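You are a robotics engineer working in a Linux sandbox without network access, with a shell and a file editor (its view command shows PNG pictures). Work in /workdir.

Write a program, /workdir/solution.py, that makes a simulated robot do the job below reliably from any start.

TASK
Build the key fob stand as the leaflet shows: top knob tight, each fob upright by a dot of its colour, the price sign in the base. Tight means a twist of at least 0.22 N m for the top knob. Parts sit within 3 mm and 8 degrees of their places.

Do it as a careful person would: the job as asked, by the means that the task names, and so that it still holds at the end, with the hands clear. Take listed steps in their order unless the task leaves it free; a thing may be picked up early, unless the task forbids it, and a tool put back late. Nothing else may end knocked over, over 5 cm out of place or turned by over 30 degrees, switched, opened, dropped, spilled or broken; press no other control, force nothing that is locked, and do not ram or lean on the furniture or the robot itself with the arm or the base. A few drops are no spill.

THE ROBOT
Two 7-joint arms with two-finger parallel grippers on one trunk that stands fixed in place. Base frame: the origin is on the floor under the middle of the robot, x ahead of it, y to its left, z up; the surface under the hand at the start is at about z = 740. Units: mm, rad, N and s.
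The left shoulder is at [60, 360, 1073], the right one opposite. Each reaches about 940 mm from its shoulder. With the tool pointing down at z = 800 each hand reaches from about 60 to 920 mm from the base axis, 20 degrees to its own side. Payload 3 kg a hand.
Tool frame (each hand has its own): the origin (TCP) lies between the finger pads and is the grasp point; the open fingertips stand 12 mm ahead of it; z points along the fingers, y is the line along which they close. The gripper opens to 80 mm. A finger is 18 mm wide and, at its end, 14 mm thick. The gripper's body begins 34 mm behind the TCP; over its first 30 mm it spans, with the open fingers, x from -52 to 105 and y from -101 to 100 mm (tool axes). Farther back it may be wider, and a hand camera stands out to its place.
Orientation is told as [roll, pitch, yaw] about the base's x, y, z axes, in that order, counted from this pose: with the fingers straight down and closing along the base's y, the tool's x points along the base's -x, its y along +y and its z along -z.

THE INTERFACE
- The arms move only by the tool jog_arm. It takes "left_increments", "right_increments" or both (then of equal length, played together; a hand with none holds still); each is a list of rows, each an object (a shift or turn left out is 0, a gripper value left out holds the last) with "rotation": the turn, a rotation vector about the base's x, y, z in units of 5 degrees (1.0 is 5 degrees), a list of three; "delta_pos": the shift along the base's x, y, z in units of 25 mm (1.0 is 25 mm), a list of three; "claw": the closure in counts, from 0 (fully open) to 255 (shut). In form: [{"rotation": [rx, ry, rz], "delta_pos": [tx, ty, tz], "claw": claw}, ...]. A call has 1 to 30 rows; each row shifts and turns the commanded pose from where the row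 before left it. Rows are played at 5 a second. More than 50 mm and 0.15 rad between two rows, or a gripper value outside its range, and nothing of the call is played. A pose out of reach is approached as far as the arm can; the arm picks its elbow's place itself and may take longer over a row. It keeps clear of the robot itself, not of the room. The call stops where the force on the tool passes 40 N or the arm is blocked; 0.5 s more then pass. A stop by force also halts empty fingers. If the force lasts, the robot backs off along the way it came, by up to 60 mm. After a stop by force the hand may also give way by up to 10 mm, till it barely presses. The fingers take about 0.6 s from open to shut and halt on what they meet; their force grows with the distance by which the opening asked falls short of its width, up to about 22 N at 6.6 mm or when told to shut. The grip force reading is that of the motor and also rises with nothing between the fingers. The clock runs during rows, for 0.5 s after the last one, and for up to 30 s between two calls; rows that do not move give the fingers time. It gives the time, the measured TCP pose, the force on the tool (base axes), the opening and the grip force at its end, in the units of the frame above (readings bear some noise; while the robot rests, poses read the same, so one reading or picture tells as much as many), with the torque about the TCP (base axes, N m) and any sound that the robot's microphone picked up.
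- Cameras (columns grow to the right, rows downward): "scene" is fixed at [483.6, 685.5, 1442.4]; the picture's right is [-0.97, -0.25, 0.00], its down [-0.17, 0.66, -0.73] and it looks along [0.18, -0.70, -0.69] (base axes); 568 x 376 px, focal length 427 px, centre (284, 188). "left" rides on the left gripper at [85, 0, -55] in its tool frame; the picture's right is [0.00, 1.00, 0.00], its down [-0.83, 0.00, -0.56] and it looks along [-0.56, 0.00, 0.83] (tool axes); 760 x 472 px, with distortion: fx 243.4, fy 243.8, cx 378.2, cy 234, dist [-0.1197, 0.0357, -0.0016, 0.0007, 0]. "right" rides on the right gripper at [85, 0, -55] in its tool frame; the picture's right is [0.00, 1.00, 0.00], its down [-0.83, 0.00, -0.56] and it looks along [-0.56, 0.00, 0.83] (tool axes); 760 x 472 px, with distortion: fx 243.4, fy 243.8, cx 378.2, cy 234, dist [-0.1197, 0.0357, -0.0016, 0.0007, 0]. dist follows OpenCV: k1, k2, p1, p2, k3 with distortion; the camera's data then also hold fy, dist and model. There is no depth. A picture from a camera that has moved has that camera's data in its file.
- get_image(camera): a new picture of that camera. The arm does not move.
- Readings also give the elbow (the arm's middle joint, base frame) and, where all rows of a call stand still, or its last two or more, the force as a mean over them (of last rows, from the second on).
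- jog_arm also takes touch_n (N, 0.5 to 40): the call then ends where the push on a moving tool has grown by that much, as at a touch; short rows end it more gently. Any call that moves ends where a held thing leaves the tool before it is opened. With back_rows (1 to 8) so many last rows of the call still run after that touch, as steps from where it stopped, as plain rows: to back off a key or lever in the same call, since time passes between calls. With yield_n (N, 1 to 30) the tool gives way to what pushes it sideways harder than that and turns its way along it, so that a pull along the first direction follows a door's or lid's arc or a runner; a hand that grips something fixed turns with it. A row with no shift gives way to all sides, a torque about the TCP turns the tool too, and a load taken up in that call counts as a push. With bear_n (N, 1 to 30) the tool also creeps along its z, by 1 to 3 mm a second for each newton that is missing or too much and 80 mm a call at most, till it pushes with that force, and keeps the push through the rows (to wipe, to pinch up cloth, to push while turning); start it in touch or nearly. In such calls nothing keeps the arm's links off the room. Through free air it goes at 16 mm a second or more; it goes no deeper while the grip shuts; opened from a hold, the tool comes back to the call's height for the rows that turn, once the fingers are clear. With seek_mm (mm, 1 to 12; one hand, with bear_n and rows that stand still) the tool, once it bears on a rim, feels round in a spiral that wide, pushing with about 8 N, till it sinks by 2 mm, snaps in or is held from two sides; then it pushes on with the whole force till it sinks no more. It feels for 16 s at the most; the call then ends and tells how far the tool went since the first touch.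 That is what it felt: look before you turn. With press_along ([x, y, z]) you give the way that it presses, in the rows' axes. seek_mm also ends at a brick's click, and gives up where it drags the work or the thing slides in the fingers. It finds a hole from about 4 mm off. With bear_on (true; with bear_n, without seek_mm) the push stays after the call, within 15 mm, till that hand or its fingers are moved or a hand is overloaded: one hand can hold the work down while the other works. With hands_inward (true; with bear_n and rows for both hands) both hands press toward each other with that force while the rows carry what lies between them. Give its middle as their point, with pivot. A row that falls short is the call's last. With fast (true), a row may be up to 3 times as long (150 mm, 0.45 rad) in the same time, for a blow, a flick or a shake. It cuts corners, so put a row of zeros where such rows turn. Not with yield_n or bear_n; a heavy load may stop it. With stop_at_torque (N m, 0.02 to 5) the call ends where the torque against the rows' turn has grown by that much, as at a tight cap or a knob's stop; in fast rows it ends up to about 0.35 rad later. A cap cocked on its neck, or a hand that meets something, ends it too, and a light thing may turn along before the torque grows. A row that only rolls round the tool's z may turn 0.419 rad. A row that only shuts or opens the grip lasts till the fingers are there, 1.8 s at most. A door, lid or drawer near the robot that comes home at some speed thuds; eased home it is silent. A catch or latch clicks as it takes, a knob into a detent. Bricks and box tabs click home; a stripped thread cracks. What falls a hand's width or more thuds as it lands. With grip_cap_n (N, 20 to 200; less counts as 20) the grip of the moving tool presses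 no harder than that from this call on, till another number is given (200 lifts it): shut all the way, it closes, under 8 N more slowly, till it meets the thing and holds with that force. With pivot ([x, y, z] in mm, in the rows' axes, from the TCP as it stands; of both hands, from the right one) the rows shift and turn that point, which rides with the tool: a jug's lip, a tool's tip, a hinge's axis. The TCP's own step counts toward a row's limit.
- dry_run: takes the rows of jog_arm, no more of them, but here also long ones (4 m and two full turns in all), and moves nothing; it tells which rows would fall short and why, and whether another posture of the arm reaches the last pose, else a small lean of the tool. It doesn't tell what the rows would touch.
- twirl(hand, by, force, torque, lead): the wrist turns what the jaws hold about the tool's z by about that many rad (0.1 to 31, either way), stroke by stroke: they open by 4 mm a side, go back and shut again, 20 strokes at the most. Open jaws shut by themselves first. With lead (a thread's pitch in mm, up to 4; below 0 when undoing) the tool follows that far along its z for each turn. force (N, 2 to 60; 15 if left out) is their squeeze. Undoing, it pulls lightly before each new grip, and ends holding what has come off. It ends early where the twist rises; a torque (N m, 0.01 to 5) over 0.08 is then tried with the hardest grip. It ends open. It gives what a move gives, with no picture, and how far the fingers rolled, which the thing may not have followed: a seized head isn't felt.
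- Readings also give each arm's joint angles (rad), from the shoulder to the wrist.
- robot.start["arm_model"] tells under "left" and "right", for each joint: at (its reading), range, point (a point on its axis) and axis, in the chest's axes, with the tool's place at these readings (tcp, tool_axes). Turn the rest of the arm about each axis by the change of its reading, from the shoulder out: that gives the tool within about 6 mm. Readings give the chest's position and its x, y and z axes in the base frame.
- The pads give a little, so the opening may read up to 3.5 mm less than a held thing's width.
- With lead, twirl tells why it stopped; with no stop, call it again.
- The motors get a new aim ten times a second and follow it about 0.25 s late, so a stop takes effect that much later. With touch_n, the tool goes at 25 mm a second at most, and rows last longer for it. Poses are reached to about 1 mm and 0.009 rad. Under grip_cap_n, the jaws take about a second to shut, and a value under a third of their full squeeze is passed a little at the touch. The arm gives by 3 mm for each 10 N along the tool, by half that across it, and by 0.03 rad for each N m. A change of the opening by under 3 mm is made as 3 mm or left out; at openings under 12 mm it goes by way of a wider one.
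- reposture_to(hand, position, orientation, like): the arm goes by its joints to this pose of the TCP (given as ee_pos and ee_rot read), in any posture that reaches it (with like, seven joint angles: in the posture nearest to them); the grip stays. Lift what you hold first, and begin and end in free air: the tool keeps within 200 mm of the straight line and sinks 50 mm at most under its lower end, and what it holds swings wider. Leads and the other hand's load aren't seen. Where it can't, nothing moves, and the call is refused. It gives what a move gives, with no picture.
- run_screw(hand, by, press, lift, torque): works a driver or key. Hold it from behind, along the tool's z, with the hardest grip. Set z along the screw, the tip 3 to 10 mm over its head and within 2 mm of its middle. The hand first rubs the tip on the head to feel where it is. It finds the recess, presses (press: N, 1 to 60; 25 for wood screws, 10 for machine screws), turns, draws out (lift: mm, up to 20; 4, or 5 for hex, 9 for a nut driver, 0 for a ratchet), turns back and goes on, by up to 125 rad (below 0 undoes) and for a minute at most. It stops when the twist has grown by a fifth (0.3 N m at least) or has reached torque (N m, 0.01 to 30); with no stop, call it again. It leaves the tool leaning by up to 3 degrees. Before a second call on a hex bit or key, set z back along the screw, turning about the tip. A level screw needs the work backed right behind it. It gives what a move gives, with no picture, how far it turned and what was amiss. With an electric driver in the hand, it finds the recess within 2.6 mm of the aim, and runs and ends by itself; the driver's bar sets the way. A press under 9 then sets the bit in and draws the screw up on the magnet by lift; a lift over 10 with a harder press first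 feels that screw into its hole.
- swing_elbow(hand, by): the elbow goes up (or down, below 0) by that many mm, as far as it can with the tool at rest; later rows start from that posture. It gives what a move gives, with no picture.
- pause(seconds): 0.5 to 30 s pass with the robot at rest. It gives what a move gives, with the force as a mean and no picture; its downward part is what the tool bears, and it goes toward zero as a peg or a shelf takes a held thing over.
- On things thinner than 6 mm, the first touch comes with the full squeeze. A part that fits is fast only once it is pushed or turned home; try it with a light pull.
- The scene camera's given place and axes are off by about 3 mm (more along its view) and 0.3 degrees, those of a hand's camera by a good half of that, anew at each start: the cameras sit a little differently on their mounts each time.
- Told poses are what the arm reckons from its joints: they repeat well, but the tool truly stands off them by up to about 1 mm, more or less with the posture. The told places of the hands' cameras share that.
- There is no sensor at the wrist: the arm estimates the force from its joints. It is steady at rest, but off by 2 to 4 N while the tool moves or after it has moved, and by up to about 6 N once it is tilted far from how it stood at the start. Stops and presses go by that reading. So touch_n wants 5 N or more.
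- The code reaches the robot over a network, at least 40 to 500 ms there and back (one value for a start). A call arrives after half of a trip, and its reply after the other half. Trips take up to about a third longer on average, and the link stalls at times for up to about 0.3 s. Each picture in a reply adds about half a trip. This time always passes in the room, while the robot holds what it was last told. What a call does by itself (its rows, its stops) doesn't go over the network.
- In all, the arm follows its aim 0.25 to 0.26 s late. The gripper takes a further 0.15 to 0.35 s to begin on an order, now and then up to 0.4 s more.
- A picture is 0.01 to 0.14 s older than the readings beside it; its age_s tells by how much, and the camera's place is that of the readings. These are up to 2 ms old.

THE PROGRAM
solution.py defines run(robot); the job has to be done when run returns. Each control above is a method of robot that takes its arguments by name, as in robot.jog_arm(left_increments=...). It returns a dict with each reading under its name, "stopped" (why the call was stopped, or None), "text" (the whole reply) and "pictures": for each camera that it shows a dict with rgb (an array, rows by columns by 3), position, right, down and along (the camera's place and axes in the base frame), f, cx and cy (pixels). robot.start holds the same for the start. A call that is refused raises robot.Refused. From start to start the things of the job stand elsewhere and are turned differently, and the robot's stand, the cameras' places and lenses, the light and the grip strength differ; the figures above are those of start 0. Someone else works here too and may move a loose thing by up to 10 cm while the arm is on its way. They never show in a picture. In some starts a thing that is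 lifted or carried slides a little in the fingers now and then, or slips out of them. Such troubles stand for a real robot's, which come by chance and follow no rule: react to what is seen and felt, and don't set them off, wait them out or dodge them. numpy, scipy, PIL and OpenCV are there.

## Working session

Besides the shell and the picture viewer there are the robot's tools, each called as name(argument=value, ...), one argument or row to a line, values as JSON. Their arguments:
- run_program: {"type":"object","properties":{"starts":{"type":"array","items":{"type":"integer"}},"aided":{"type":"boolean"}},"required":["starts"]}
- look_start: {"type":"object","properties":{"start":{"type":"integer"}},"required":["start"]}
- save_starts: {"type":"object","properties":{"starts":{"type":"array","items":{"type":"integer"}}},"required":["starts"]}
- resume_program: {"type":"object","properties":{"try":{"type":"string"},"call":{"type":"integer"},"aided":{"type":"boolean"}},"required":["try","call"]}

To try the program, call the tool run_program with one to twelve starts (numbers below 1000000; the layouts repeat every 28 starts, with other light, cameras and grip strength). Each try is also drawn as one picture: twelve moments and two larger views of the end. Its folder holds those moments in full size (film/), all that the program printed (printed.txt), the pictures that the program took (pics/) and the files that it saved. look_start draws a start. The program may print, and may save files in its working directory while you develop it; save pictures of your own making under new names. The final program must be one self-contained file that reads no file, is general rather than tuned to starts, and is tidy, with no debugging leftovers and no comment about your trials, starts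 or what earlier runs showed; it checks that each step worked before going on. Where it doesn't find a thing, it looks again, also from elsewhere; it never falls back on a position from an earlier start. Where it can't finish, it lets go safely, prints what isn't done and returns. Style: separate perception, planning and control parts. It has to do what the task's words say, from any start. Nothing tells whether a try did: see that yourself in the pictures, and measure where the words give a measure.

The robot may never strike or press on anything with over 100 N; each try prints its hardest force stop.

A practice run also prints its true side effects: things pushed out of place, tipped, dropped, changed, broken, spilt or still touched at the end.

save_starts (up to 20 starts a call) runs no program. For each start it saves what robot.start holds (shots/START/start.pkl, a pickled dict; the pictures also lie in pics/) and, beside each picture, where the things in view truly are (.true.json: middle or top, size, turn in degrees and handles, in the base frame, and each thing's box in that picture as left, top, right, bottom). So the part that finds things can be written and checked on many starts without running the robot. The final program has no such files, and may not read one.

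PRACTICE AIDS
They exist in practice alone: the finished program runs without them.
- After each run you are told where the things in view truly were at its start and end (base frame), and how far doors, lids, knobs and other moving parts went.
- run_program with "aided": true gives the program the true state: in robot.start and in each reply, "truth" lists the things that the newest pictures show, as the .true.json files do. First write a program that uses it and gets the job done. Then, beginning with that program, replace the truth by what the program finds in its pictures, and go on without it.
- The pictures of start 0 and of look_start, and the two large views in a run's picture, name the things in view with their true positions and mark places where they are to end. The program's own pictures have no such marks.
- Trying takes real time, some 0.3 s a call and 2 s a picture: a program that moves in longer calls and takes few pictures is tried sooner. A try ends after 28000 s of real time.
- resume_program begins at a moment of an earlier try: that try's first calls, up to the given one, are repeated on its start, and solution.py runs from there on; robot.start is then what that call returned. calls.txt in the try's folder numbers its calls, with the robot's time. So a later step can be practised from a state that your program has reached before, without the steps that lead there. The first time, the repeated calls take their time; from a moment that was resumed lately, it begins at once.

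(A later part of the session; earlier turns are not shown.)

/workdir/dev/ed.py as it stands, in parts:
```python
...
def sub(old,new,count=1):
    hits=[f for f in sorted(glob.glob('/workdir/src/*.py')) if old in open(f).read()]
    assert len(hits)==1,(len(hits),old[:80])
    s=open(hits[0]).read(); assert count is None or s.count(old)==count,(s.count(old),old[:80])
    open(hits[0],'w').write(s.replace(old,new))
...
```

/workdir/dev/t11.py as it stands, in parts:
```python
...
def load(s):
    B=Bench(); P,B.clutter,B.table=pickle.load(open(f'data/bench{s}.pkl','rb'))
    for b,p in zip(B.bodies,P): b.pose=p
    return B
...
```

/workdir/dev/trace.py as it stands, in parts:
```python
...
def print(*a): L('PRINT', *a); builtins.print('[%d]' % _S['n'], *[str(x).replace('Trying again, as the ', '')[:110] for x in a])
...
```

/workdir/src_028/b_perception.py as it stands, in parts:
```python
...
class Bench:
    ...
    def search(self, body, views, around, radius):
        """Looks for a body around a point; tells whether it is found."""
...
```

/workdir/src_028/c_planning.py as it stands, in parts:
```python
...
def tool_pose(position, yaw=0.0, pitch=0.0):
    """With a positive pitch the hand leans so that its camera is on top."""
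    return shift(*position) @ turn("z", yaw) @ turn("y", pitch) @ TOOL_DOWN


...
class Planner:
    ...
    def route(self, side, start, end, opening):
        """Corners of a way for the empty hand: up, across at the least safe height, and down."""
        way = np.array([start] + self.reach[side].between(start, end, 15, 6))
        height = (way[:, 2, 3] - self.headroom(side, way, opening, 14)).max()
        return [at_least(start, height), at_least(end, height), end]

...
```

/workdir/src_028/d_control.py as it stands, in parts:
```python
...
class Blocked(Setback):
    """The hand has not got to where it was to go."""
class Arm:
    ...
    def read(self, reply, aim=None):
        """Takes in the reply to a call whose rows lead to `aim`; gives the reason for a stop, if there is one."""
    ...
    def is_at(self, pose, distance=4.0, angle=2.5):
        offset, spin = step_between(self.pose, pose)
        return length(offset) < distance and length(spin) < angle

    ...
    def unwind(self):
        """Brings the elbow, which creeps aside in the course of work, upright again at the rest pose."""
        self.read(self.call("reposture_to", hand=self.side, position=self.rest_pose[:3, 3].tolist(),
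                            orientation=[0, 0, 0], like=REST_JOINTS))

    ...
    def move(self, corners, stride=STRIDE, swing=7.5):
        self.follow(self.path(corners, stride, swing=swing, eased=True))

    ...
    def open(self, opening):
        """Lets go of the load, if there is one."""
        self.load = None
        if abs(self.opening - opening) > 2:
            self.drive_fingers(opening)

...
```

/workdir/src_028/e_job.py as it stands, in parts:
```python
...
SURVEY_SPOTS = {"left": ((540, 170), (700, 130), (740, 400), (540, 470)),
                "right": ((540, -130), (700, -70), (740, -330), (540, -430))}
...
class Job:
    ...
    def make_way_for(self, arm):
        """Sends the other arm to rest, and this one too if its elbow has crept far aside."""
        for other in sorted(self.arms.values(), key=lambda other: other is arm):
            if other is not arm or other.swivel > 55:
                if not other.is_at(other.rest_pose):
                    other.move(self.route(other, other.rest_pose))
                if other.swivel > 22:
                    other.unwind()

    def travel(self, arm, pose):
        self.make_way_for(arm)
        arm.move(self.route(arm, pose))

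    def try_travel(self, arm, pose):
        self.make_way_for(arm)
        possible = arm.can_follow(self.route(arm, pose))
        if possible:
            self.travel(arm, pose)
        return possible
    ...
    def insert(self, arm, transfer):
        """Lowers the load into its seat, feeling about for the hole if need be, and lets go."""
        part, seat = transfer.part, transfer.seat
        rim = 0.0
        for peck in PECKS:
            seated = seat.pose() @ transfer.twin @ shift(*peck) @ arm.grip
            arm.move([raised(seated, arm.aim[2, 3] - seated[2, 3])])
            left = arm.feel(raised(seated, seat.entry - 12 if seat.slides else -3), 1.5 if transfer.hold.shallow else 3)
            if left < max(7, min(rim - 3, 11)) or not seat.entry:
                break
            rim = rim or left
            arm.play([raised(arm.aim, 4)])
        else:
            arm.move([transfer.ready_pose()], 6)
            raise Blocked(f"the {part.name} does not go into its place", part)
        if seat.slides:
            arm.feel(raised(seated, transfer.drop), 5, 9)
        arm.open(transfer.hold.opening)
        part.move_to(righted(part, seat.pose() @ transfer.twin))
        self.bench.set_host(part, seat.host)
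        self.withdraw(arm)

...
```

```bash
cd /workdir; cat src/c_planning.py | tail -n +331
```

```text
            nearest = terrain.depth(limb, LIMB_RADIUS, False)
            squeeze = (np.where(nearest > -LIMB_RADIUS, np.inf, excess(nearest, -85, 15))
                       + 2.0 * (terrain.depth(limb, 80) > -65) + 1.0 * (terrain.depth(limb, 115) > -65))
            strain = np.maximum(strain, reach.posture(raised(poses, rise))[0])
            costs[side][usable] = crowding + squeeze + strain + self.wariness(side, poses)
        return costs

    def rate_seats(self, part, hold, seats, terrain):
        """For each arm, seat and twin, the cost of letting go there; and how far the part then has to slide."""
        poses = np.array([seat.pose() for seat in seats])[:, None] @ twins(part) @ hold.pose
        drops = np.zeros(poses.shape[:2])
        for index, seat in enumerate(seats):
            if seat.slides:
                hand = placed(poses[index], hand_points(hold.opening, 6))
                drops[index] = np.maximum(terrain.depth(hand, 4, False) + 6, 0)
        poses[..., 2, 3] += drops
        engaged = drops <= np.array([[max(seat.entry - 15, 0)] for seat in seats])
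        falls = np.where(engaged, excess(drops, 40, 75) * part.delicacy, np.inf)
        return {side: costs + falls for side, costs in self.rate(poses, hold.opening, terrain, 60).items()}, drops

    def transfers(self, part, seats):
        """The ways to take the part to one of the seats, the best first."""
        terrain, turns, found = self.terrain(part), twins(part), []
        for hold in holds_for(part):
            grips = turns @ hold.pose
            picks = self.rate(part.pose @ grips, hold.opening, terrain) if hold.final or not seats[0].host else {}
            if not np.isfinite(list(picks.values())).any():
                continue
            places, drops = self.rate_seats(part, hold, seats, terrain)
            for side, (index, seat) in itertools.product(picks, enumerate(seats)):
                swings = bearing((seat.pose() @ grips)[:, :3, 1]) - bearing((part.pose @ grips)[:, None, :3, 1])
                costs = picks[side][:, None] + places[side][index] + hold.cost + seat.cost + np.abs(wrap(swings)) / 400
                pick, place = divmod(np.argmin(costs), len(turns))
                if np.isfinite(costs[pick, place]):
                    found.append(Transfer(costs[pick, place], side, part, replace(hold, pose=grips[pick]), seat,
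                                          turns[place] @ inverse(turns[pick]), drops[index, place]))
        return sorted(found, key=lambda transfer: transfer.cost)

    def prospects(self, part, poses, seats):
        """The cost of taking the part from each pose to a seat; one out of reach can be brought into reach."""
        terrain, least = self.terrain(part), np.full(len(poses), np.inf)
        for hold in (hold for hold in holds_for(part) if hold.final):
            places, _ = self.rate_seats(part, hold, seats, terrain)
            grips = np.array(poses)[:, None] @ twins(part) @ hold.pose
            for side, picks in self.rate(grips, hold.opening, terrain).items():
                least = np.minimum(least, picks.min(1) + hold.cost + min(places[side].min(), STAND_MOVE_COST))
        return least

    def pick_cost(self, part):
        """The cost of taking the part up in any way at all."""
        terrain = self.terrain(part)
        rated = [self.rate(part.pose @ twins(part) @ hold.pose, hold.opening, terrain) for hold in holds_for(part)]
        return min(costs[side].min() for costs in rated for side in costs)

    def outlook(self, part, seats):
        """Like the prospect from where the part is, but finite as long as it can be taken up."""
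        prospect = self.prospects(part, [part.pose], seats)[0]
        return prospect if np.isfinite(prospect) else 3 * STAND_MOVE_COST + self.pick_cost(part)

    def relays(self, part, seats):
        """Ways to set the part down on the table so that it is easier to take on from there, the best first."""
        if part.flat and not part.tipped:
            return []
        stops = self.table_seats(part, resting_attitudes(part, part.tipped))
        now, *prospects = self.prospects(part, [part.pose] + [stop.pose() for stop in stops], seats)
        for stop, prospect in zip(stops, prospects):
            stop.cost = prospect if stop.steady else DEAD_END_COST / 2
        stops = sorted((stop for stop in stops if stop.cost < now - 3), key=lambda stop: stop.cost)
        return stops and (self.transfers(part, stops[:12]) or self.transfers(part, stops[::3]))

    def way_back(self, transfer):
        """The transfer that puts the part back where it is now, unless it has tipped over."""
        part, host = transfer.part, self.bench.host_of(transfer.part)
        seat = Seat(host, inverse(host.pose) @ part.pose, self.lift(part) - 6) if host else Seat(None, part.pose)
        return None if part.tipped else replace(transfer, seat=seat, twin=np.eye(4), drop=0.0)

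    def way_down(self, side, part, hold):
        """The transfer that sets a held part down on a free spot nearby, in an attitude that suits the hold."""
        as_it_is = shift(*-np.r_[part.middle[:2], part.surface(4)[:, 2].min()]) @ part.pose
        seats = self.table_seats(part, resting_attitudes(part, True) + [(as_it_is, False)])
        if not seats:
            return None
        costs = self.rate_seats(part, hold, seats, self.terrain(part))[0][side]
        transfers = [Transfer(cost + 3 * (not seat.steady) + 2 * (tilt(seat.local) > 6), side, part, hold, seat, twin)
                     for seat, row in zip(seats, costs) for twin, cost in zip(twins(part), row) if np.isfinite(cost)]
        for transfer in transfers:
            offset, spin = step_between(part.pose @ hold.pose, transfer.place_pose())
            transfer.cost += length(offset) / 150 + length(spin) / 90
        return min(transfers, key=lambda transfer: transfer.cost, default=None)

    def lift(self, part):
        """How far a part has to rise straight up to come free."""
        host = self.bench.host_of(part)
        return 6.0 + (max(Terrain([host], []).depth(part.pose[None, :3, 3], 3), 0) if host else 0.0)

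    def headroom(self, side, poses, opening, margin):
        """How far the empty hand could sink from each pose and still keep the margin from all things."""
        terrain, swept = self.terrain(), placed(poses, hand_points(round(opening), 12))
        return -np.max([terrain.depth(swept, margin) + margin - 2, TABLE_Z + LOOSE_HEIGHT - swept[..., 2].min(1),
                        terrain.depth(self.reach[side].posture(poses)[1], 80, False) + 65], 0)

    def route(self, side, start, end, opening):
        """Corners of a way for the empty hand: up, across at the least safe height, and down."""
        way = np.array([start] + self.reach[side].between(start, end, 15, 6))
        height = (way[:, 2, 3] - self.headroom(side, way, opening, 14)).max()
        return [at_least(start, height), at_least(end, height), end]

    def carry_route(self, transfer, start):
        """Poses, a row apart, that keep the part low and over bare table, where a fall does least harm."""
        part, reach, terrain = transfer.part, self.reach[transfer.side], self.terrain(transfer.part)
        first, last = reach.coordinates(start), reach.coordinates(transfer.ready_pose())
        xs, ys = (ticks(first[axis], last[axis], 20, 160, 160) for axis in (0, 1))
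        zs = ticks(first[2], last[2], 15, 0, 210)
        attitudes = np.linspace(first[3:], last[3:], int(reach.swing(last - first) / 8) + 2)
        spots = np.stack(np.meshgrid(xs, ys, zs[0], indexing="ij"), -1).reshape(-1, 3)
        hand = hand_points(round(transfer.hold.width), 12)
        load = apply(inverse(part.pose @ transfer.hold.pose), part.surface(12))
        costs = []
        for attitude in (reach.pose(np.r_[0, 0, 0, angles]) for angles in attitudes):
            poses = np.array([attitude] * len(spots))
            poses[:, :3, 3] = spots
            strain, limb = reach.posture(poses)
            swept = placed(poses, np.vstack([hand - 4 * attitude[2, :3], load]))
            tight = np.maximum(terrain.depth(swept, 6, False) + 2,
                               terrain.depth(limb, LIMB_RADIUS, False) + LIMB_RADIUS)
            easy = np.maximum(terrain.depth(swept, 25), terrain.depth(limb, 80, False) + 60)
            easy += np.clip(5 + easy / 5, 4, 12)
            costs.append(np.minimum(strain / 30, 300)[:, None]
                         + 300 * (zs - zs[0] < tight[:, None]) + 15 * (zs - zs[0] < easy[:, None]))
        falls = np.maximum(zs - first[2] + apply(start, load)[:, 2].min() - TABLE_Z, 0)
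        costs = (np.array(costs) * (1 + falls / 300)).transpose(1, 2, 0).reshape(len(xs), len(ys), len(zs), -1)
        harm = self.harm(spots, terrain, part.solids[0].half[0]).reshape(len(xs), len(ys))
        risk = np.dstack([(0.5 + fall / 60) * (0.1 + ndimage.gaussian_filter(harm, 1.3 + fall / 80, mode="nearest"))
                          for fall in falls])[..., None].repeat(len(attitudes), 3)
        cells = [(*(np.abs(values - value).argmin() for values, value in zip((xs, ys, zs), end)), index)
                 for end, index in ((first, 0), (last, len(attitudes) - 1))]
        # A part that falls while it travels sideways is likelier to tip over; a flat one tips anyway.
        x, y, z, attitude = cheapest_way(costs + risk * (0.7 if part.flat else 0.15),
                                         risk * (0.3 if part.flat else 0.85), *cells).T
        way = np.vstack([np.c_[xs[x], ys[y], zs[z], attitudes[attitude]], last])
        return [reach.pose(step) for step in ndimage.convolve1d(way, (0.25, 0.5, 0.25), 0, mode="nearest")]

    def harm(self, spots, terrain, radius):
        """How bad it is if a thing of that radius falls on each spot."""
        heights = terrain.depth(spots[:, None] * (1, 1, 0), round(radius) + 8) - TABLE_Z
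        beyond = -np.array([cv2.pointPolygonTest(self.bench.table, tuple(spot[:2]), True) for spot in spots])
        return 0.25 * (heights > 0) + 1.0 * (heights > BASE_THICKNESS + 3) + np.clip((beyond - 10) / 15, 0, 4)

    def hover(self, pose, opening):
        """The lowest pose straight above this one at which the hand is clear of everything."""
        overlap = self.terrain().depth(placed(pose[None], hand_points(opening, 6)), 12, False)[0]
        return raised(pose, np.clip(overlap + 8, 25, 70))

    def viewpoint(self, side, target, aside=0.0, back=110.0, above=120.0):
        """A pose from which that hand's camera looks down on the target; for a far one the hand leans."""
        reach = self.reach[side]
        frame = shift(*target) @ turn("z", bearing(target - reach.shoulder))
        leans = np.arange(0, 46, 5)
        poses = np.array([frame @ turn("y", -lean) @ turn("z", aside) @ tool_pose((-back, 0, above)) for lean in leans])
        for _ in range(2):
            poses[:, 2, 3] -= np.minimum(self.headroom(side, poses, 80, 25), 0)
        return poses[np.argmin(reach.posture(poses)[0] + leans / 8)]

    def rack_side(self):
        return min(self.reach, key=lambda side: length(self.reach[side].shoulder - self.bench.rack.middle))

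    def knob_in_reach(self):
        post = self.bench.base.middle
        return any(length((post - reach.shoulder)[:2]) < UPRIGHT_REACH for reach in self.reach.values())

    def knob_grip(self, turn_by=0.0, spot=None):
        """The arm, and its hold on the stand, for turning the knob clockwise by that much, here and at the spot."""
        base, knob = self.bench.base, self.bench.knob
        point = apply(knob.pose, knob.grip_height * UP)
        spots = np.array([point[:2], point[:2] if spot is None else spot])
        side = min(self.reach, key=lambda one: (one != self.rack_side())
                   + max(length(spots - self.reach[one].shoulder[:2]).max(), UPRIGHT_REACH - 20))
        reach = self.reach[side]
        pose = tool_pose(point, bearing(point - reach.shoulder) + reach.easy_yaw + turn_by / 2)
        return side, Hold(inverse(levelled(base.pose)) @ pose, knob.grip_width)

    def post_grips(self, goal):
        """Arms and grips for carrying the base to the goal by its post, the best first."""
        base = self.bench.base
        grips = np.array([tool_pose(base.grip_height * UP, yaw, pitch)
                          for yaw in range(0, 360, 90) for pitch in range(-45, 50, 15)])
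        terrain = Terrain([body for body in self.bench.bodies if body is not base], self.bench.clutter)
        here, there = (self.rate(pose @ grips, 28, terrain) for pose in (base.pose, goal))
        rated = [(cost, side, grip) for side in here for cost, grip in zip(here[side] + there[side], grips)]
        return [(side, grip) for cost, side, grip in sorted(rated, key=lambda one: one[0]) if np.isfinite(cost)]

    def free_spots(self, spots, terrain, room, inset):
        """Which spots have this free radius and lie this far within the table."""
        inside = np.array([cv2.pointPolygonTest(self.bench.table, tuple(spot), True) for spot in spots])
        return (inside > inset) & (terrain.depth(np.c_[spots, np.full(len(spots), TABLE_Z)][:, None], room) <= 0)

    def table_seats(self, part, attitudes):
        """Free places for the part on the table; roomy ones that both arms reach are best."""
        terrain, radius = self.terrain(part), round(max(part.solids[0].half[0], part.height / 2))
        spots = np.mgrid[slice(*WORK_AREA[:2], 10), slice(*WORK_AREA[2:], 10)].reshape(2, -1).T
        spots = spots[self.free_spots(spots, terrain, radius + 15, radius)]
        costs = np.max([length(spots - reach.shoulder[:2]) for reach in self.reach.values()], 0)
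        for room in (75, 110):
            costs -= 60 * self.free_spots(spots, terrain, room, 40)
        return [Seat(None, shift(*spot, TABLE_Z) @ attitude, steady=steady)
                for spot in thinned(spots, costs, 8) for attitude, steady in attitudes]

    def stand_spots(self, room):
        """Spots for the post that have this free radius and a free way to them, the handiest first."""
        base, terrain = self.bench.base, self.terrain(self.bench.base)
        here = base.pose[:2, 3]
        spots = here + np.mgrid[-250:251:10, -300:301:10].reshape(2, -1).T
        inset = min(110, cv2.pointPolygonTest(self.bench.table, tuple(here), True) - 1)
        spots = spots[self.free_spots(spots, terrain, room, inset)]
        ways = np.array([shift(*(spot - here)) for spot in spots]).reshape(-1, 4, 4)
        points = np.vstack([body.surface(12) for body in base.family() if body.pose[2, 3] < TABLE_Z + 50])
        free = terrain.depth(placed(ways, points), 10) < 4
        for share in np.linspace(0.1, 0.9, 9):
            free &= terrain.depth(placed(np.eye(4) + share * (ways - np.eye(4)), points), 3) < 4
        spots = spots[free]
        distances = {side: length(spots - reach.shoulder[:2]) for side, reach in self.reach.items()}
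        costs = (2 * excess(np.minimum(*distances.values()), UPRIGHT_REACH - 28, 25) + length(spots - here) / 150
                 + excess(distances[self.rack_side()], 700, 120))
        return thinned(spots, costs, 24)

    def assembly_cost(self, parts):
        """What it would take to put these parts on the post where it stands now."""
        starts, total = [part.pose for part in parts], 0.0
        for part in parts:
            seat = stack_seat(self.bench, part)
            costs = [transfer.cost for transfer in self.transfers(part, [seat])]
            total += min(costs or [RELAY_COST + self.pick_cost(part), DEAD_END_COST])
            part.move_to(seat.pose())
        for part, start in zip(parts, starts):
            part.move_to(start)
        return total + (not self.knob_in_reach()) * (10 if len(parts) > 2 else 2 * DEAD_END_COST)

    def better_spot(self, parts):
        """A spot to which the base should go before these parts are put on its post, or None."""
        base, start = self.bench.base, self.bench.base.pose
        easy = any(transfer.cost < 5 for transfer in self.transfers(parts[0], [stack_seat(self.bench, parts[0])]))
        if len(parts) < 2 or easy and (len(parts) > 2 or self.knob_in_reach()):
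            return None
        best, least = None, self.assembly_cost(parts) - 2
        for count, spot in enumerate(self.stand_spots(0)):
            if count >= 8 and least < DEAD_END_COST - 2:
                break
            base.move_to(shift(*(spot - start[:2, 3])) @ start)
            cost = self.assembly_cost(parts)
            if cost < least and self.post_grips(start):
                best, least = spot, cost
        base.move_to(start)
        return best

    def stand_goal(self, part, groups):
        """A pose for the stand at which this part, and most of those after it, can go to their seats; or None."""
        base, start = self.bench.base, self.bench.base.pose
        heading, spots = bearing(start[:3, 0]), self.stand_spots(STAND_SWEEP)
        goals = [(spot, self.stand_turn(spot, groups)) for spot in spots[:1] if not part.tipped]
        goals += [(spot, angle) for spot in spots[:3] for angle in range(0, 286, 40)]
        goals += [(spot, 0) for spot in self.stand_spots(0)]
        best, least = None, self.outlook(part, groups[0]) - 1
        for spot, angle in goals:
            base.move_to(shift(*spot, TABLE_Z) @ turn("z", heading - angle))
            cost = self.outlook(part, groups[0])
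            if cost < least:
                best, least = base.pose, cost
                if cost < STAND_MOVE_COST and not part.tipped:
                    break
        base.move_to(start)
        return best

    def stand_turn(self, spot, groups):
        """The clockwise turn at that spot that brings most of the next seats within easy reach."""
        base = self.bench.base
        side = self.rack_side()
        start, grip, best = base.pose, tool_pose(self.bench.fobs[0].grip_height * UP, 180, -24), []
        for angle in range(0, 286, 15):
            base.move_to(shift(*spot, TABLE_Z) @ turn("z", bearing(start[:3, 0]) - angle))
            terrain, gain = self.terrain(), -angle / 720
            for seats in groups:
                places = [seat.pose()[:3, 3] for seat in seats]
                poses = np.array([shift(*place) @ turn("z", bearing(place - base.middle)) @ grip for place in places])
                strain, limb = self.reach[side].posture(poses)
                easy = (strain < 4.5) & (terrain.depth(limb, LIMB_RADIUS, False) < -LIMB_RADIUS - 2)
                easy &= np.isfinite(self.reach[side].posture(shift(*12 * unit(base.middle - self.reach[side].shoulder))
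                                                             @ poses)[0])
                gain += (1 - strain[easy] / 20).sum()
                if not easy.all():
                    break
            best.append((gain, angle))
        base.move_to(start)
        return max(best)[1]
```

```bash
cd /workdir; ls runs | tail -20; cat dev/build.sh; cat dev/t16.py; cat dev/ed.py
```

```text
mock12
mock13
mock14
mock15
mock16
mock17
mock18
mock19
mock2
mock20
mock21
mock22
mock23
mock3
mock4
mock5
mock6
mock7
mock8
mock9
#!/bin/sh
cd /workdir
if [ "$1" = final ]; then cat src/*.py > solution.py; else cat src/*.py dev/trace.py "$@" > solution.py; fi
python3 -c "import ast;ast.parse(open('solution.py').read())" && wc -l solution.py
exec(open('/workdir/dev/w.py').read())
# t16.py run:pic:body ...
ims=[]
for a in sys.argv[1:]:
    n,k,b,*mm=a.split(':'); r=Run(n); B=r.bench(int(k)); v=r.view(int(k)); b=B.bodies[int(b)] if b.isdigit() else min([x for x in B.bodies if x.name.startswith(b)],key=lambda x:length(x.middle-v.hand.pose[:3,3]))
    ims.append(crop(v,b.middle,400,float(mm[0]) if mm else 150))
save('a.png',grid(ims,min(len(ims),3)))
import glob
def sub(old,new,count=1):
    hits=[f for f in sorted(glob.glob('/workdir/src/*.py')) if old in open(f).read()]
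    assert len(hits)==1,(len(hits),old[:80])
    s=open(hits[0]).read(); assert count is None or s.count(old)==count,(s.count(old),old[:80])
    open(hits[0],'w').write(s.replace(old,new))
def between(a,b,new):
    """replace from a up to (not including) b"""
    hits=[f for f in sorted(glob.glob('/workdir/src/*.py')) if a in open(f).read()]
    assert len(hits)==1,(len(hits),a)
    s=open(hits[0]).read(); assert s.count(a)==1,a; i=s.index(a); j=s.index(b,i+len(a)) if b else len(s)
    open(hits[0],'w').write(s[:i]+new+s[j:])
```

```bash
cd /workdir; ls runs | grep -v mock | tail -14; ls runs/028* | head -30; W=170 dev/lg 028_start70 9999 99999 q 2>&1 | tail -5; ls runs/028*70/film | tail -5
```

```text
026_start56
027_start58
028_start59
028_start63
028_start65
028_start67
028_start68
028_start69
028_start70
028_start72
028_start73
028_start76
028_start78
028_start79
runs/028_start59:
calls.txt
film
film.png
log.txt
pics
printed.txt
solution.py
states.pkl

runs/028_start63:
calls.txt
film
film.png
log.txt
pics
printed.txt
solution.py
states.pkl

runs/028_start65:
calls.txt
film
film.png
log.txt
pics
printed.txt
solution.py
states.pkl

07_318s.png
08_469s.png
09_649s.png
10_807s.png
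11_1000s.png
```

View /workdir/runs/028_start70/film.png

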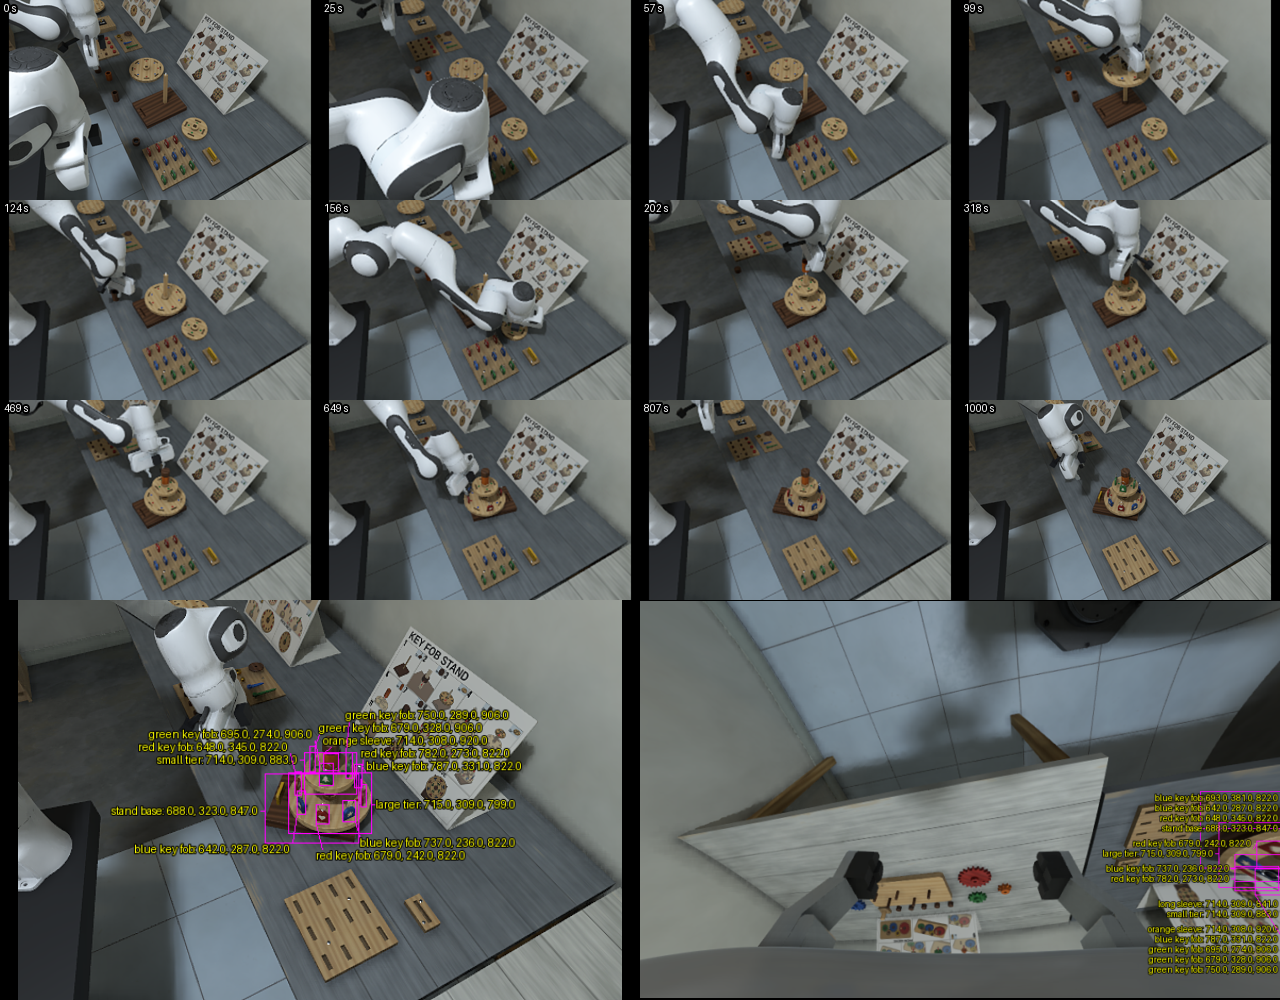

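```bash
cd /workdir; cat dev/lg; tail -12 runs/028_start70/log.txt | cut -c1-420; cat runs/028_start70/printed.txt | tail
```

```text
#!/bin/sh
# lg RUN FROM TO [all]
f=$(ls -d /workdir/runs/*$1 | tail -1)/log.txt
awk -v a=${2:-0} -v b=${3:-99999} '($1>=a && $1<=b && $1~/^[0-9]/)' $f | { if [ -z "$4" ]; then awk '!/ jog | pic [0-9]+ (l|r)|> reach_for|> carry_out|> confirm|better_spot.*None/ || /stopped|thud|click|crack/'; else cat; fi; } | sed -E 's/ +/ /g; s/\[ /[/g; s/ \]/]/g; s/-0\. /0 /g; s/stopped in row/STOP/; s/the force on the tool changed by as much as was asked.*/touch/; s/\((left|right) hand\)://; s/.touch_n.: /t/; s/.'"'"'position[^}]*.//' | { if [ "$4" = q ]; then cat; else sed -E 's/ q \[[^]]*\]//'; fi; } | cut -d" " -f2,4- | cut -c1-${W:-170}
 430   992   jog l 10 {'touch_n': 6.0} [610.5 365.6 786.1] [  0.1 -27.2 -28.6] F [-2.8 -0.4  2. ] Tz 0.30 w 49.2 q [-0.424  0.689  0.171  1.995 -2.072 -0.26   1.316] stopped in row 10 (left hand): the force on the tool changed by as much as was asked; the commanded pose now l  
 431   993   jog l 1  [610.7 365.3 788.3] [  0.  -27.2 -28.5] F [-2.1  0.7  1. ] Tz 0.09 w 49.2 q [-0.415  0.684  0.161  1.995 -2.07  -0.267  1.321]   
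 432   994   jog l 2 {'touch_n': 6.0} [610.7 365.6 786.1] [  0.1 -27.2 -28.6] F [-1.7 -0.4  1.2] Tz 0.25 w 49.2 q [-0.424  0.689  0.169  1.997 -2.066 -0.26   1.311] stopped in row 2 (left hand): the force on the tool changed by as much as was asked; the commanded pose now li  
 432   994  = feel [610.4 365.  783.3   0.  -27.  -28.5] -> 2.81
 433   996  jog l 1  [610.7 365.6 786.1] [  0.1 -27.2 -28.6] F [-1.6 -0.4  1.2] Tz 0.24 w 64.2 q [-0.422  0.689  0.169  1.997 -2.066 -0.26   1.311]   
 434   997  jog l 5  [610.4 365.2 814.5] [  0.  -27.2 -28.5] F [-2.4 -0.6  0.2] Tz 0.07 w 64.2 q [-0.3    0.62   0.042  2.    -2.075 -0.342  1.386]   
 435   997  pic 73 left
 435   997  fit sits sign pic 73 [610.3 365.8 751.6   0.2  -1.  -28.8] d [-0.68  1.07 -0.07 -0.34 -0.98 -0.26] sup 0.83 pres 0.96
 435   997  > finish
 436  1000   jog l 13  [537.6 422.5 906.1] [ -2.9 -18.4 -19. ] F [-1.5  0.4  0.5] Tz 0.11 w 64.2 q [-0.159  0.36  -0.166  2.049 -2.59  -0.574  2.053]   
 436  1000   PRINT On the way out, the left arm has not got to its aim (out of reach).
 436  1000  PRINT The key fob stand is built.
[436] On the way out, the left arm has not got to its aim (out of reach).
[436] The key fob stand is built.
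calls 436 pics 73 sim 999.7 real 1105 heard [38, 58]
```

```bash
cd /workdir; cat > tmp/q.py <<'E'
import glob,re,numpy as np,pickle
for f in sorted(glob.glob('runs/02[28]_*/log.txt')+glob.glob('runs/02[01]_*/log.txt')):
    rows=[]
    for l in open(f):
        m=re.search(r' q \[([^\]]*)\]',l)
        if m:
            q=np.array(m.group(1).split(),float); rows.append((int(l.split()[0]),q))
    bad=[(k,round(q[4],1),round(q[5],2)) for k,q in rows if abs(q[4])>1.6 or q[5]<0]
    eps=[]
    for b in bad:
        if eps and b[0]-eps[-1][-1][0]<5: eps[-1].append(b)
        else: eps.append([b])
    print(f.split('/')[1],[(e[0][0],e[-1][0],float(max(e,key=lambda x:abs(x[1]))[1]),float(min(x[2] for x in e))) for e in eps], rows[-1][0])
s=pickle.load(open(glob.glob('shots/*/start.pkl')[0],'rb'))
print(s['arm_model']['left']['range'])
E
python3 tmp/q.py | cut -c1-260
```

```text
020_start29 [] 841
020_start43 [(444, 451, 2.5, 0.4)] 606
020_start47 [] 535
020_start52 [(256, 265, -2.3, 0.4)] 549
021_start29 [] 445
021_start53 [] 464
021_start54 [(202, 208, -0.8, -0.3), (296, 301, -1.0, -0.5), (396, 398, 1.9, 0.0)] 498
021_start55 [] 455
021_start61 [] 66
021_start62 [] 205
021_start66 [] 384
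021_start77 [(321, 327, 0.2, -0.3), (417, 422, 0.7, -0.2)] 525
022_start56 [] 987
022_start58 [] 472
022_start60 [] 464
022_start61 [(312, 317, 0.8, -0.16), (410, 412, 0.7, -0.07)] 513
022_start62 [] 686
022_start64 [] 570
022_start66 [(424, 426, -0.4, -0.05)] 541
022_start74 [] 481
028_start59 [(347, 352, -0.0, -0.37)] 454
028_start63 [] 459
028_start65 [] 486
028_start67 [(359, 373, 2.1, 0.18)] 700
028_start68 [(230, 235, -0.8, -0.2), (332, 338, 0.8, -0.14), (343, 348, 2.3, 0.34), (434, 435, 0.2, -0.15), (446, 452, 0.3, -0.2)] 463
028_start69 [] 502
028_start70 [(236, 241, 1.3, -0.11), (427, 436, -2.6, -0.57)] 436
028_start72 [] 428
028_start73 [(379, 384, 0.9, -0.29)] 488
028_start76 [(355, 360, 1.8, -0.14)] 463
028_start78 [(639, 645, -0.9, -0.16)] 746
028_start79 [(203, 204, -1.6, 0.5)] 497
[[-2.86234, 2.86234], [-1.72788, 1.72788], [-2.86234, 2.86234], [0.10472, 3.03687], [-2.86234, 2.86234], [-0.57596, 3.12414], [-3.64774, 2.07694]]
```

```bash
cd /workdir; awk '$1>=418 && $1<=430' runs/028_start70/log.txt | sed -E 's/ +/ /g' | cut -c1-200; cat dev/mkresume.py; cat dev/trace.py | head -60
```

```text
 418 962 = choose -> T(left sign c5.9 pick[818.9 4.9 778. -0. -27. 12.4] place[610.5 365.1 785.4 -0. -27. -28.3] drop0)
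 419 970 jog l 30 [801.9 73.6 965. ] [ 15.5 -7.1 -41.4] F [-3. -0.7 0.4] Tz 0.11 w 42.0 q [ 0.054 0.89 0.574 1.162 -0.757 1.079 0.028] 
 420 974 jog l 17 [817.9 4.9 806.8] [ 0.2 -27.2 12.3] F [-2.3 -0.4 1.9] Tz 0.11 w 42.0 q [ 0.305 1.194 0.297 0.986 -0.85 0.737 1.159] 
 421 976 jog l 1 [818. 4.9 807.1] [ -0.3 -27. 12.5] F [-2.5 -0.8 1.8] Tz -0.03 w 63.9 q [ 0.3 1.192 0.302 0.99 -0.846 0.731 1.157] 
 422 976 pic 71 left
 422 976 fit refine holder pic 71 [820.7 6.1 739.6 0.1 0.1 11.9] d [ 1.82 1.24 -0.45 0.07 0.08 -0.49] sup 0.84 pres 0.88
 422 976 fit refine sign pic 71 [820.7 6.1 743.5 0.1 0.1 11.9] d [ 0.05 0.02 -0.06 -0. -0. 0.02] sup 0.86 pres 0.97
 423 977 jog l 1 [820.3 5.4 807.1] [ -0.3 -26.9 12. ] F [-3.4 0.1 0.4] Tz 0.06 w 63.9 q [ 0.298 1.201 0.305 0.977 -0.845 0.731 1.14 ] 
 424 979 jog l 6 {'touch_n': 9} [820.4 5.2 778.1] [ -0.3 -27. 12. ] F [-2.4 -0.9 1.6] Tz 0.38 w 63.9 q [ 0.295 1.278 0.326 0.915 -0.887 0.726 1.152] 
 424 979 = feel [820.7 6.1 777.5 -0. -27. 11.9] -> 0.61
 425 981 jog l 1 [820.6 5.7 778.1] [ 0.2 -27.2 11.8] F [-1.2 -0.9 1. ] Tz 0.15 w 49.2 q [ 0.298 1.278 0.321 0.913 -0.89 0.73 1.154] 
 426 983 jog l 6 [820.4 5.8 794.1] [ 0.2 -27.2 11.8] F [-3.2 -0.6 0.1] Tz 0.04 w 49.2 q [ 0.293 1.237 0.325 0.948 -0.885 0.738 1.154] 
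 427 988 jog l 23 [610.3 365.9 811.8] [ -0.1 -26.7 -28. ] F [-2.2 0.7 0.5] Tz 0.01 w 49.2 q [-0.293 0.625 0.038 1.988 -2.11 -0.342 1.435] 
 428 988 pic 72 left
 428 988 fit refine base pic 72 [714.6 308.4 739.7 0. -0. -28.5] d [ 0.19 -0.67 -0.05 0.07 0.15 -0.18] sup 0.79 pres 0.97
 428 988 fit grip_seen sign pic 72 [610.3 365.8 778.2 -0.3 0.5 -28. ] d [ 0.32 0. 0.97 0.23 -0.17 0.08] sup 0.87 pres 
 428 988 fit grip_seen sign pic 72 [610. 366. 778.3 -0.3 1.1 -27.9] d [ 0.66 0. 1.13 0.2 -0.72 0.21] sup 0.89 pres 
 429 989 jog l 1 [610.4 366. 812.1] [ -0.1 -26.7 -28.5] F [-0.9 0.1 0. ] Tz 0.09 w 49.2 q [-0.291 0.627 0.037 1.983 -2.114 -0.349 1.431] 
 430 992 jog l 10 {'touch_n': 6.0} [610.5 365.6 786.1] [ 0.1 -27.2 -28.6] F [-2.8 -0.4 2. ] Tz 0.30 w 49.2 q [-0.424 0.689 0.171 1.995 -2.072 -0.26 1.316] stopped in row 10 (left hand): the force on t
"""mkresume.py RUN PIC 'code run instead of the survey' ['stop condition']: builds solution.py for resume_program"""
import sys,pickle,base64,zlib,os,glob
run,k,code=sys.argv[1],int(sys.argv[2]),sys.argv[3]; stop=sys.argv[4] if len(sys.argv)>4 else 'False'
d=pickle.load(open(f'/workdir/runs/{run}/states.pkl','rb')); st=d['states'][k-1]; st.pop('cam'); st['cams']=d['end']['cams']
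s0=pickle.load(open('/workdir/shots/0/start.pkl','rb'))
for p in s0['pictures'].values(): p.pop('rgb')
blob=base64.b64encode(zlib.compress(pickle.dumps((s0,st,d['clutter'],d['table']))))
open('/workdir/tmp/resume.py','w').write(f'''
import base64, zlib
_s0, _st, _clutter, _table = pickle.loads(zlib.decompress(base64.b64decode({blob!r})))
_spy = _Spy.__init__
def _spy2(s, r): _spy(s, r); s.start = _s0 | {{a: b for a, b in r.start.items() if a != 'pictures'}}
_Spy.__init__ = _spy2
def _lay(job, part, attitudes):
    """stages a part: sets it down gently in one of these attitudes"""
    t = job.choose(job.planner.transfers(part, job.planner.table_seats(part, attitudes)))
    job.carry_out(job.arms[t.side], t); job.note_lost(part)
def _lying(part): return [a for a in resting_attitudes(part, True) if tilt(a[0]) > 6]
def _restore(job):
    b = job.bench; b.clutter, b.table = _clutter, _table
    for x, p, h in zip(b.bodies, _st['poses'], _st['hosts']): x.pose = p; b.set_host(x, None if h is None else b.bodies[h])
    for s, a in job.arms.items(): a.camera.to_tool, a.camera.mount_error, a.camera.table_tone = _st['cams'][s]
    for i, x in enumerate(b.bodies):
        if x in b.parts and i not in _st['todo']: job.seated[x] = min(job.seats[x.name], key=lambda s: length(s.pose()[:3, 3] - x.pose[:3, 3]))
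    job.knob_tight = _st['tight']
    exec({code!r}, globals() | dict(job=job, b=b))
Job.survey = _restore
_next = Job.next_step
def _next2(job):
    b = job.bench
    if {stop}: raise KeyboardInterrupt
    _next(job)
Job.next_step = _next2
_build = Job.build
def _build2(job):
    try: _build(job)
    except KeyboardInterrupt: print('practice step done')
Job.build = _build2
''')
os.system('/workdir/dev/build.sh /workdir/tmp/resume.py')


# ---- dev tracing ----
import builtins, pickle, time, traceback, sys, warnings
warnings.filterwarnings("ignore", "Gimbal")
np.set_printoptions(precision=1, suppress=True, linewidth=250)
_log = open('log.txt', 'w'); _T0 = time.time(); _S = dict(t=0, n=0, job=None, depth=0, pics=0)
def L(*a): builtins.print('%4d %5.0f' % (_S['n'], _S['t']), ' ' * _S['depth'], *a, file=_log, flush=True)
def print(*a): L('PRINT', *a); builtins.print('[%d]' % _S['n'], *[str(x).replace('Trying again, as the ', '')[:110] for x in a])
def _p(T): return np.r_[T[:3, 3], Rotation.from_matrix(T[:3, :3]).as_euler('xyz', degrees=True)]
def _f(x):
    if isinstance(x, np.ndarray): return str(_p(x @ TOOL_DOWN if x[2, 2] < -0.3 else x)) if x.shape == (4, 4) else str(x)
    if isinstance(x, Body): return x.name
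    if isinstance(x, Hold): return 'H(%s z%s w%.0f+%.0f%s)' % (x.pose[:3, 3], x.pose[:3, 2], x.width, x.room, ' shallow' * bool(x.shallow))
    if isinstance(x, Arm): return x.side
    if isinstance(x, Transfer): return 'T(%s %s c%.1f pick%s place%s drop%.0f)' % (x.side, x.part.name, x.cost, _f(x.pick_pose()), _f(x.place_pose()), x.drop) + _f(x.hold) * x.part.tipped + ' relay' * (not x.seat.host)
    if isinstance(x, (list, tuple)): return '[' + ','.join(_f(y) for y in x[:3]) + (',..%d]' % len(x) if len(x) > 3 else ']')
    if isinstance(x, (float, np.floating)): return '%.2f' % x
    if isinstance(x, (str, int, bool, np.bool_, np.integer, type(None))): return str(x)
    return type(x).__name__
def _wrap(cls, name, enter=True):
    f = getattr(cls, name, None)
    if f is None: return
    def g(self, *a, **k):
        if enter: L('>', name, *[_f(x) for x in a][:0 if name == 'choose' else 9])
        _S['depth'] += 1
        try: r = f(self, *a, **k)
        finally: _S['depth'] -= 1
        if not enter: L('=', name, *[_f(x) for x in a][:0 if name == 'choose' else 1], '->', _f(r))
        return r
    setattr(cls, name, g)
for _n in 'survey tighten_knob find shift_stand finish inspect'.split(): _wrap(Job, _n)
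_wrap(Job, 'choose', False)
for _n in 'feel run_down wring'.split(): _wrap(Arm, _n, False)
for _n in 'survey'.split(): _wrap(Bench, _n, False)
for _n in 'better_spot stand_goal'.split(): _wrap(Planner, _n, False)
_search = Bench.search
def _search2(self, body, views, *a):
    r = _search(self, body, views, *a); L('search', body.name, 'pic', _S['pics'], len(views), r, body.middle, 'z', np.round(body.pose[:3, 2], 2).tolist(), 'xz %.2f' % body.pose[2, 0], _f(self.host_of(body))); return r
Bench.search = _search2
_fit = fit
def fit(body, views, others, spread, frame=None):
    pose, support = _fit(body, views, others, spread, frame)
    who = sys._getframe(1).f_code.co_name
    if who not in ('sightings', 'sighting', 'calibrate'):
        o, s = step_between(body.pose, pose)
        if frame is not None: o, s = o @ frame[:3, :3], s @ frame[:3, :3]
        L('fit', who, body.name, 'pic', _S['pics'], _p(pose), 'd', np.array2string(np.r_[o, s], precision=2), 'sup %.2f' % support,
          'pres', _f(presence(body, views, others)) if who != 'grip_seen' else '')
    return pose, support
def _state():
    j = _S['job']; b = j.bench
    return dict(poses=[x.pose for x in b.bodies], hosts=[b.bodies.index(b.host_of(x)) if b.host_of(x) else None for x in b.bodies],
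                cams={s: (a.camera.to_tool, a.camera.mount_error, a.camera.table_tone) for s, a in j.arms.items()},
                arms={s: (a.pose, a.opening, b.bodies.index(a.load) if a.load else None, a.grip) for s, a in j.arms.items()},
                todo=[b.bodies.index(x) for x in j.to_place], tight=j.knob_tight, n=_S['n'], pic=_S['pics'])
_init = Job.__init__
def _init2(self, robot): _S['job'] = self; _init(self, robot)
Job.__init__ = _init2
_states = []
```

```bash
cd /workdir; cat > tmp/e1.py <<'E'
exec(open('/workdir/dev/ed.py').read())
sub('''            if other is not arm or other.swivel > 55:
                if not other.is_at(other.rest_pose):
                    other.move(self.route(other, other.rest_pose))
                if other.swivel > 22:
                    other.unwind()
''','''            if other is not arm or other.swivel > 55:
                self.send_to_rest(other)

    def send_to_rest(self, arm):
        """With its wrist bent over backwards, an arm has to go to some other pose high up, and on by its joints."""
        detours = [tool_pose((*spot, arm.rest_pose[2, 3]), 0, pitch)
                   for pitch in (0, -45) for spot in SURVEY_SPOTS[arm.side]]
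        ways = (self.route(arm, pose) for pose in [arm.rest_pose, *detours])
        way = [] if arm.is_at(arm.rest_pose) else next(filter(arm.can_follow, ways), None)
        if way is None:
            raise Blocked(f"the {arm.side} arm finds no way up")
        arm.move(way)
        if arm.swivel > 22 or not arm.is_at(arm.rest_pose):
            arm.unwind()
''')
sub('''            rim = rim or left
''','''            rim = left
''')
E
python3 tmp/e1.py; python3 dev/mkresume.py 028_start70 73 'job.seated[b.sign]=job.seats["sign"][0]' ; grep -n "self.sign" src/b_perception.py | head -3; sed -n 60,120p dev/trace.py
```

```text
2280 solution.py
485:        self.knob, self.fobs, self.sign = self.stack[-1], list(self.rack.riders), self.holder.riders[0]
486:        self.parts = [*self.stack, *self.fobs, self.sign]
531:        for body in [*self.fobs, self.sign]:
_states = []
class _Spy:
    def __init__(s, r): s._r = r; s.start = r.start; s.Refused = r.Refused
    def __getattr__(s, name):
        def call(**k):
            try: d = getattr(s._r, name)(**k)
            except s.Refused as e: L('REFUSED', name, e); raise
            _S['n'] += 1; _S['t'] = d.get('t', _S['t'])
            side = k.get('hand') or k.get('camera') or ('left' if 'left_increments' in k else 'right')
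            if name == 'get_image':
                _S['pics'] += 1; st = _state(); st['side'] = side
                st['cam'] = {a: b for a, b in d['pictures'][side].items() if a != 'rgb'}; _states.append(st); L('pic', _S['pics'], side)
            elif name == 'dry_run':
                if 'fall short' in d['text'] or _S['n'] < 40: L('dry', len(k[side + '_increments']), d['text'][:250])
            else:
                g = lambda key: np.array(d[side + '_' + key])
                L(name[:3], side[0], len(k.get(side + '_increments', ())), {a: b for a, b in k.items() if 'incr' not in a and a not in ('hand', 'position', 'orientation', 'like')} or '', g('ee_pos'), np.degrees(g('ee_rot')),
                  'F', g('contact_force'), 'Tz %.2f' % g('wrist_torque')[2], 'w', g('width'), 'q', np.array2string(g('joint angles'), precision=3), (d['stopped'] or '')[:110], d.get('heard', ''),
                  [l for l in d['text'].split('\n') if not l.startswith(('left', 'right', 'chest', 't:'))] if name == 'twirl' else '')
                if d.get('heard'): _S.setdefault('heard', []).append((_S['n'], str(d['heard'])[:25]))
            return d
        return call
_run = run
def run(robot):
    try: _run(_Spy(robot))
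    except Exception: L(traceback.format_exc()); builtins.print(traceback.format_exc()[-700:])
    finally:
        b = _S['job'].bench
        pickle.dump(dict(states=_states, clutter=b.clutter, table=b.table, end=_state()), open('states.pkl', 'wb'))
        builtins.print('calls', _S['n'], 'pics', _S['pics'], 'sim', _S['t'], 'real %.0f' % (time.time() - _T0), 'heard', [n for n, _ in _S.get('heard', [])])
```

```bash
cd /workdir; W=200 dev/ev 028_start78 440 530 | head -70
```

```text
440 fit sits blue fob pic 68 [628.7 355.5 787.8 -0.1 0.3 -123.2] d [-0.31 -0.53 -0.16 0.32 -0.07 -0.01] sup 0.90
442 = choose -> T(left blue fob c10.6 pick[621.6 -50.1 782.2 -0.1 -24.1 -167.1] place[651. 250.8 826.6 0. -24. 146.8] drop0)
444 fit refine rack pic 69 [640.7 -45.2 739.8 0.2 0 13.] d [-0.29 0.36 0.62 0.14 -0.07 0.07] sup 0.71
444 fit refine blue fob pic 69 [621.8 -49.6 743.8 0.2 0. 13.] d [0.58 0.11 0 0 0. -0.01] sup 0.65
446 = feel [621.8 -49.6 782.8 0. -24. -167.] -> -0.48
450 fit refine base pic 70 [588.1 294.5 739.7 0.2 -0.2 12.3] d [0.44 1.49 0.05 -0.2 -0.05 0.12] sup 0.83
450 fit refine large tier pic 70 [587.8 294.1 783.7 0. -0.2 12.] d [-0.01 -0.01 -0.06 0.01 -0.04 0.09] sup 0.84
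450 fit grip_seen blue fob pic 70 [650.2 252.2 815.4 0.2 0.6 -33.3] d [-1.38 -0.12 0.1 0. 0.53 -0.01] sup 0.88
450 fit grip_seen blue fob pic 70 [649.6 252.6 815.2 0.2 0. -33.3] d [-2.11 -0.12 -0.1 0. -0.08 -0.01] sup 0.90
454 = feel [651.4 252.8 823.4 0. -24. 147.] -> 14.63
459 = feel [652.1 252.3 823.4 0. -24. 147.] -> 14.63
464 = feel [650.7 253.2 823.4 0. -24. 147.] -> 14.43
469 = feel [651.9 253.5 823.4 0. -24. 147.] -> 14.33
474 = feel [650.9 252. 823.4 0. -24. 147.] -> 14.13
479 = feel [652.8 251.9 823.4 0. -24. 147.] -> 13.63
484 = feel [650.1 253.6 823.4 0. -24. 147.] -> 13.83
489 = feel [652.6 253.1 823.4 0. -24. 147.] -> 13.33
494 = feel [651.2 254. 823.4 0. -24. 147.] -> 12.83
499 = feel [651.6 251.6 823.4 0. -24. 147.] -> 12.33
504 = feel [650.3 252.5 823.4 0. -24. 147.] -> 11.73
509 = feel [653.4 251.5 823.4 0. -24. 147.] -> 10.93
512 fit sits blue fob pic 71 [650.8 253. 787.9 0.2 -0.3 -33.] d [-0.71 0.32 0.01 -0.02 -0.4 0.03] sup 0.17
517 fit sits blue fob pic 72 [651.5 252.7 787.9 0. 0. -33.] d [0. 0 0. 0. 0. 0.] sup 0.00
520 fit sits blue fob pic 73 [652.2 252. 787.8 0. 0.2 -32.1] d [0.73 -0.71 -0.01 0.17 0.18 0.91] sup 0.06
520  the blue fob does not sit in its place.
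526 search base pic 75 2 True [588.5 293.2 847.5] z [-0.0, 0.0, 1.0] xz 0.00 None
```

resume_program(
  try="028_start70",
  call=435,
)

```text
start 70: the program ran to its end; ended at 1007 s after 11 calls; force stops 0; side effects: none; picture: runs/029_start70/film.png
truly, at the start (base frame, mm): stand base middle [687.0, 302.0, 847.0], turned -75.0 degrees; short sleeve middle [545.0, 146.0, 750.0], turned -157.0 degrees; long sleeve middle [497.0, 405.0, 767.0], turned -42.0 degrees; orange sleeve middle [482.0, 560.0, 762.0], turned -94.0 degrees; large tier middle [688.0, 574.0, 755.0], turned -103.0 degrees; small tier middle [803.0, 145.0, 755.0], turned 136.0 degrees; red key fob middle [584.0, 80.0, 778.0], turned -78.0 degrees; blue key fob middle [597.0, 19.0, 778.0], turned -78.0 degrees; red key fob middle [623.0, 88.0, 778.0], turned -78.0 degrees; blue key fob middle [636.0, 28.0, 778.0], turned -78.0 degrees; red key fob middle [662.0, 97.0, 778.0], turned -78.0 degrees; blue key fob middle [675.0, 36.0, 778.0], turned -78.0 degrees; red key fob middle [701.0, 105.0, 778.0], turned -78.0 degrees; blue key fob middle [714.0, 44.0, 778.0], turned -78.0 degrees; green key fob middle [610.0, -41.0, 778.0], turned -78.0 degrees; green key fob middle [649.0, -33.0, 778.0], turned -78.0 degrees
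truly, at the end (base frame, mm): stand base middle [688.0, 323.0, 847.0], turned -118.0 degrees; long sleeve middle [714.0, 309.0, 841.0], turned -86.0 degrees; orange sleeve middle [714.0, 308.0, 920.0], turned -132.0 degrees; large tier middle [715.0, 309.0, 799.0], turned -118.0 degrees; small tier middle [714.0, 309.0, 883.0], turned 61.0 degrees; red key fob middle [750.0, 376.0, 822.0], turned 153.0 degrees; blue key fob middle [737.0, 236.0, 822.0], turned 17.0 degrees; red key fob middle [648.0, 345.0, 822.0], turned 61.0 degrees; blue key fob middle [642.0, 287.0, 822.0], turned 107.0 degrees; red key fob middle [679.0, 242.0, 822.0], turned 152.0 degrees; blue key fob middle [787.0, 331.0, 822.0], turned -73.0 degrees; red key fob middle [782.0, 273.0, 822.0], turned -118.0 degrees; blue key fob middle [693.0, 381.0, 822.0], turned -164.0 degrees; green key fob middle [695.0, 274.0, 906.0], turned -29.0 degrees; green key fob middle [679.0, 328.0, 906.0], turned -118.0 degrees; green key fob middle [750.0, 289.0, 906.0], turned 61.0 degrees
[11] The key fob stand is built.
calls 11 pics 0 sim 1006.9 real 1121 heard []
```

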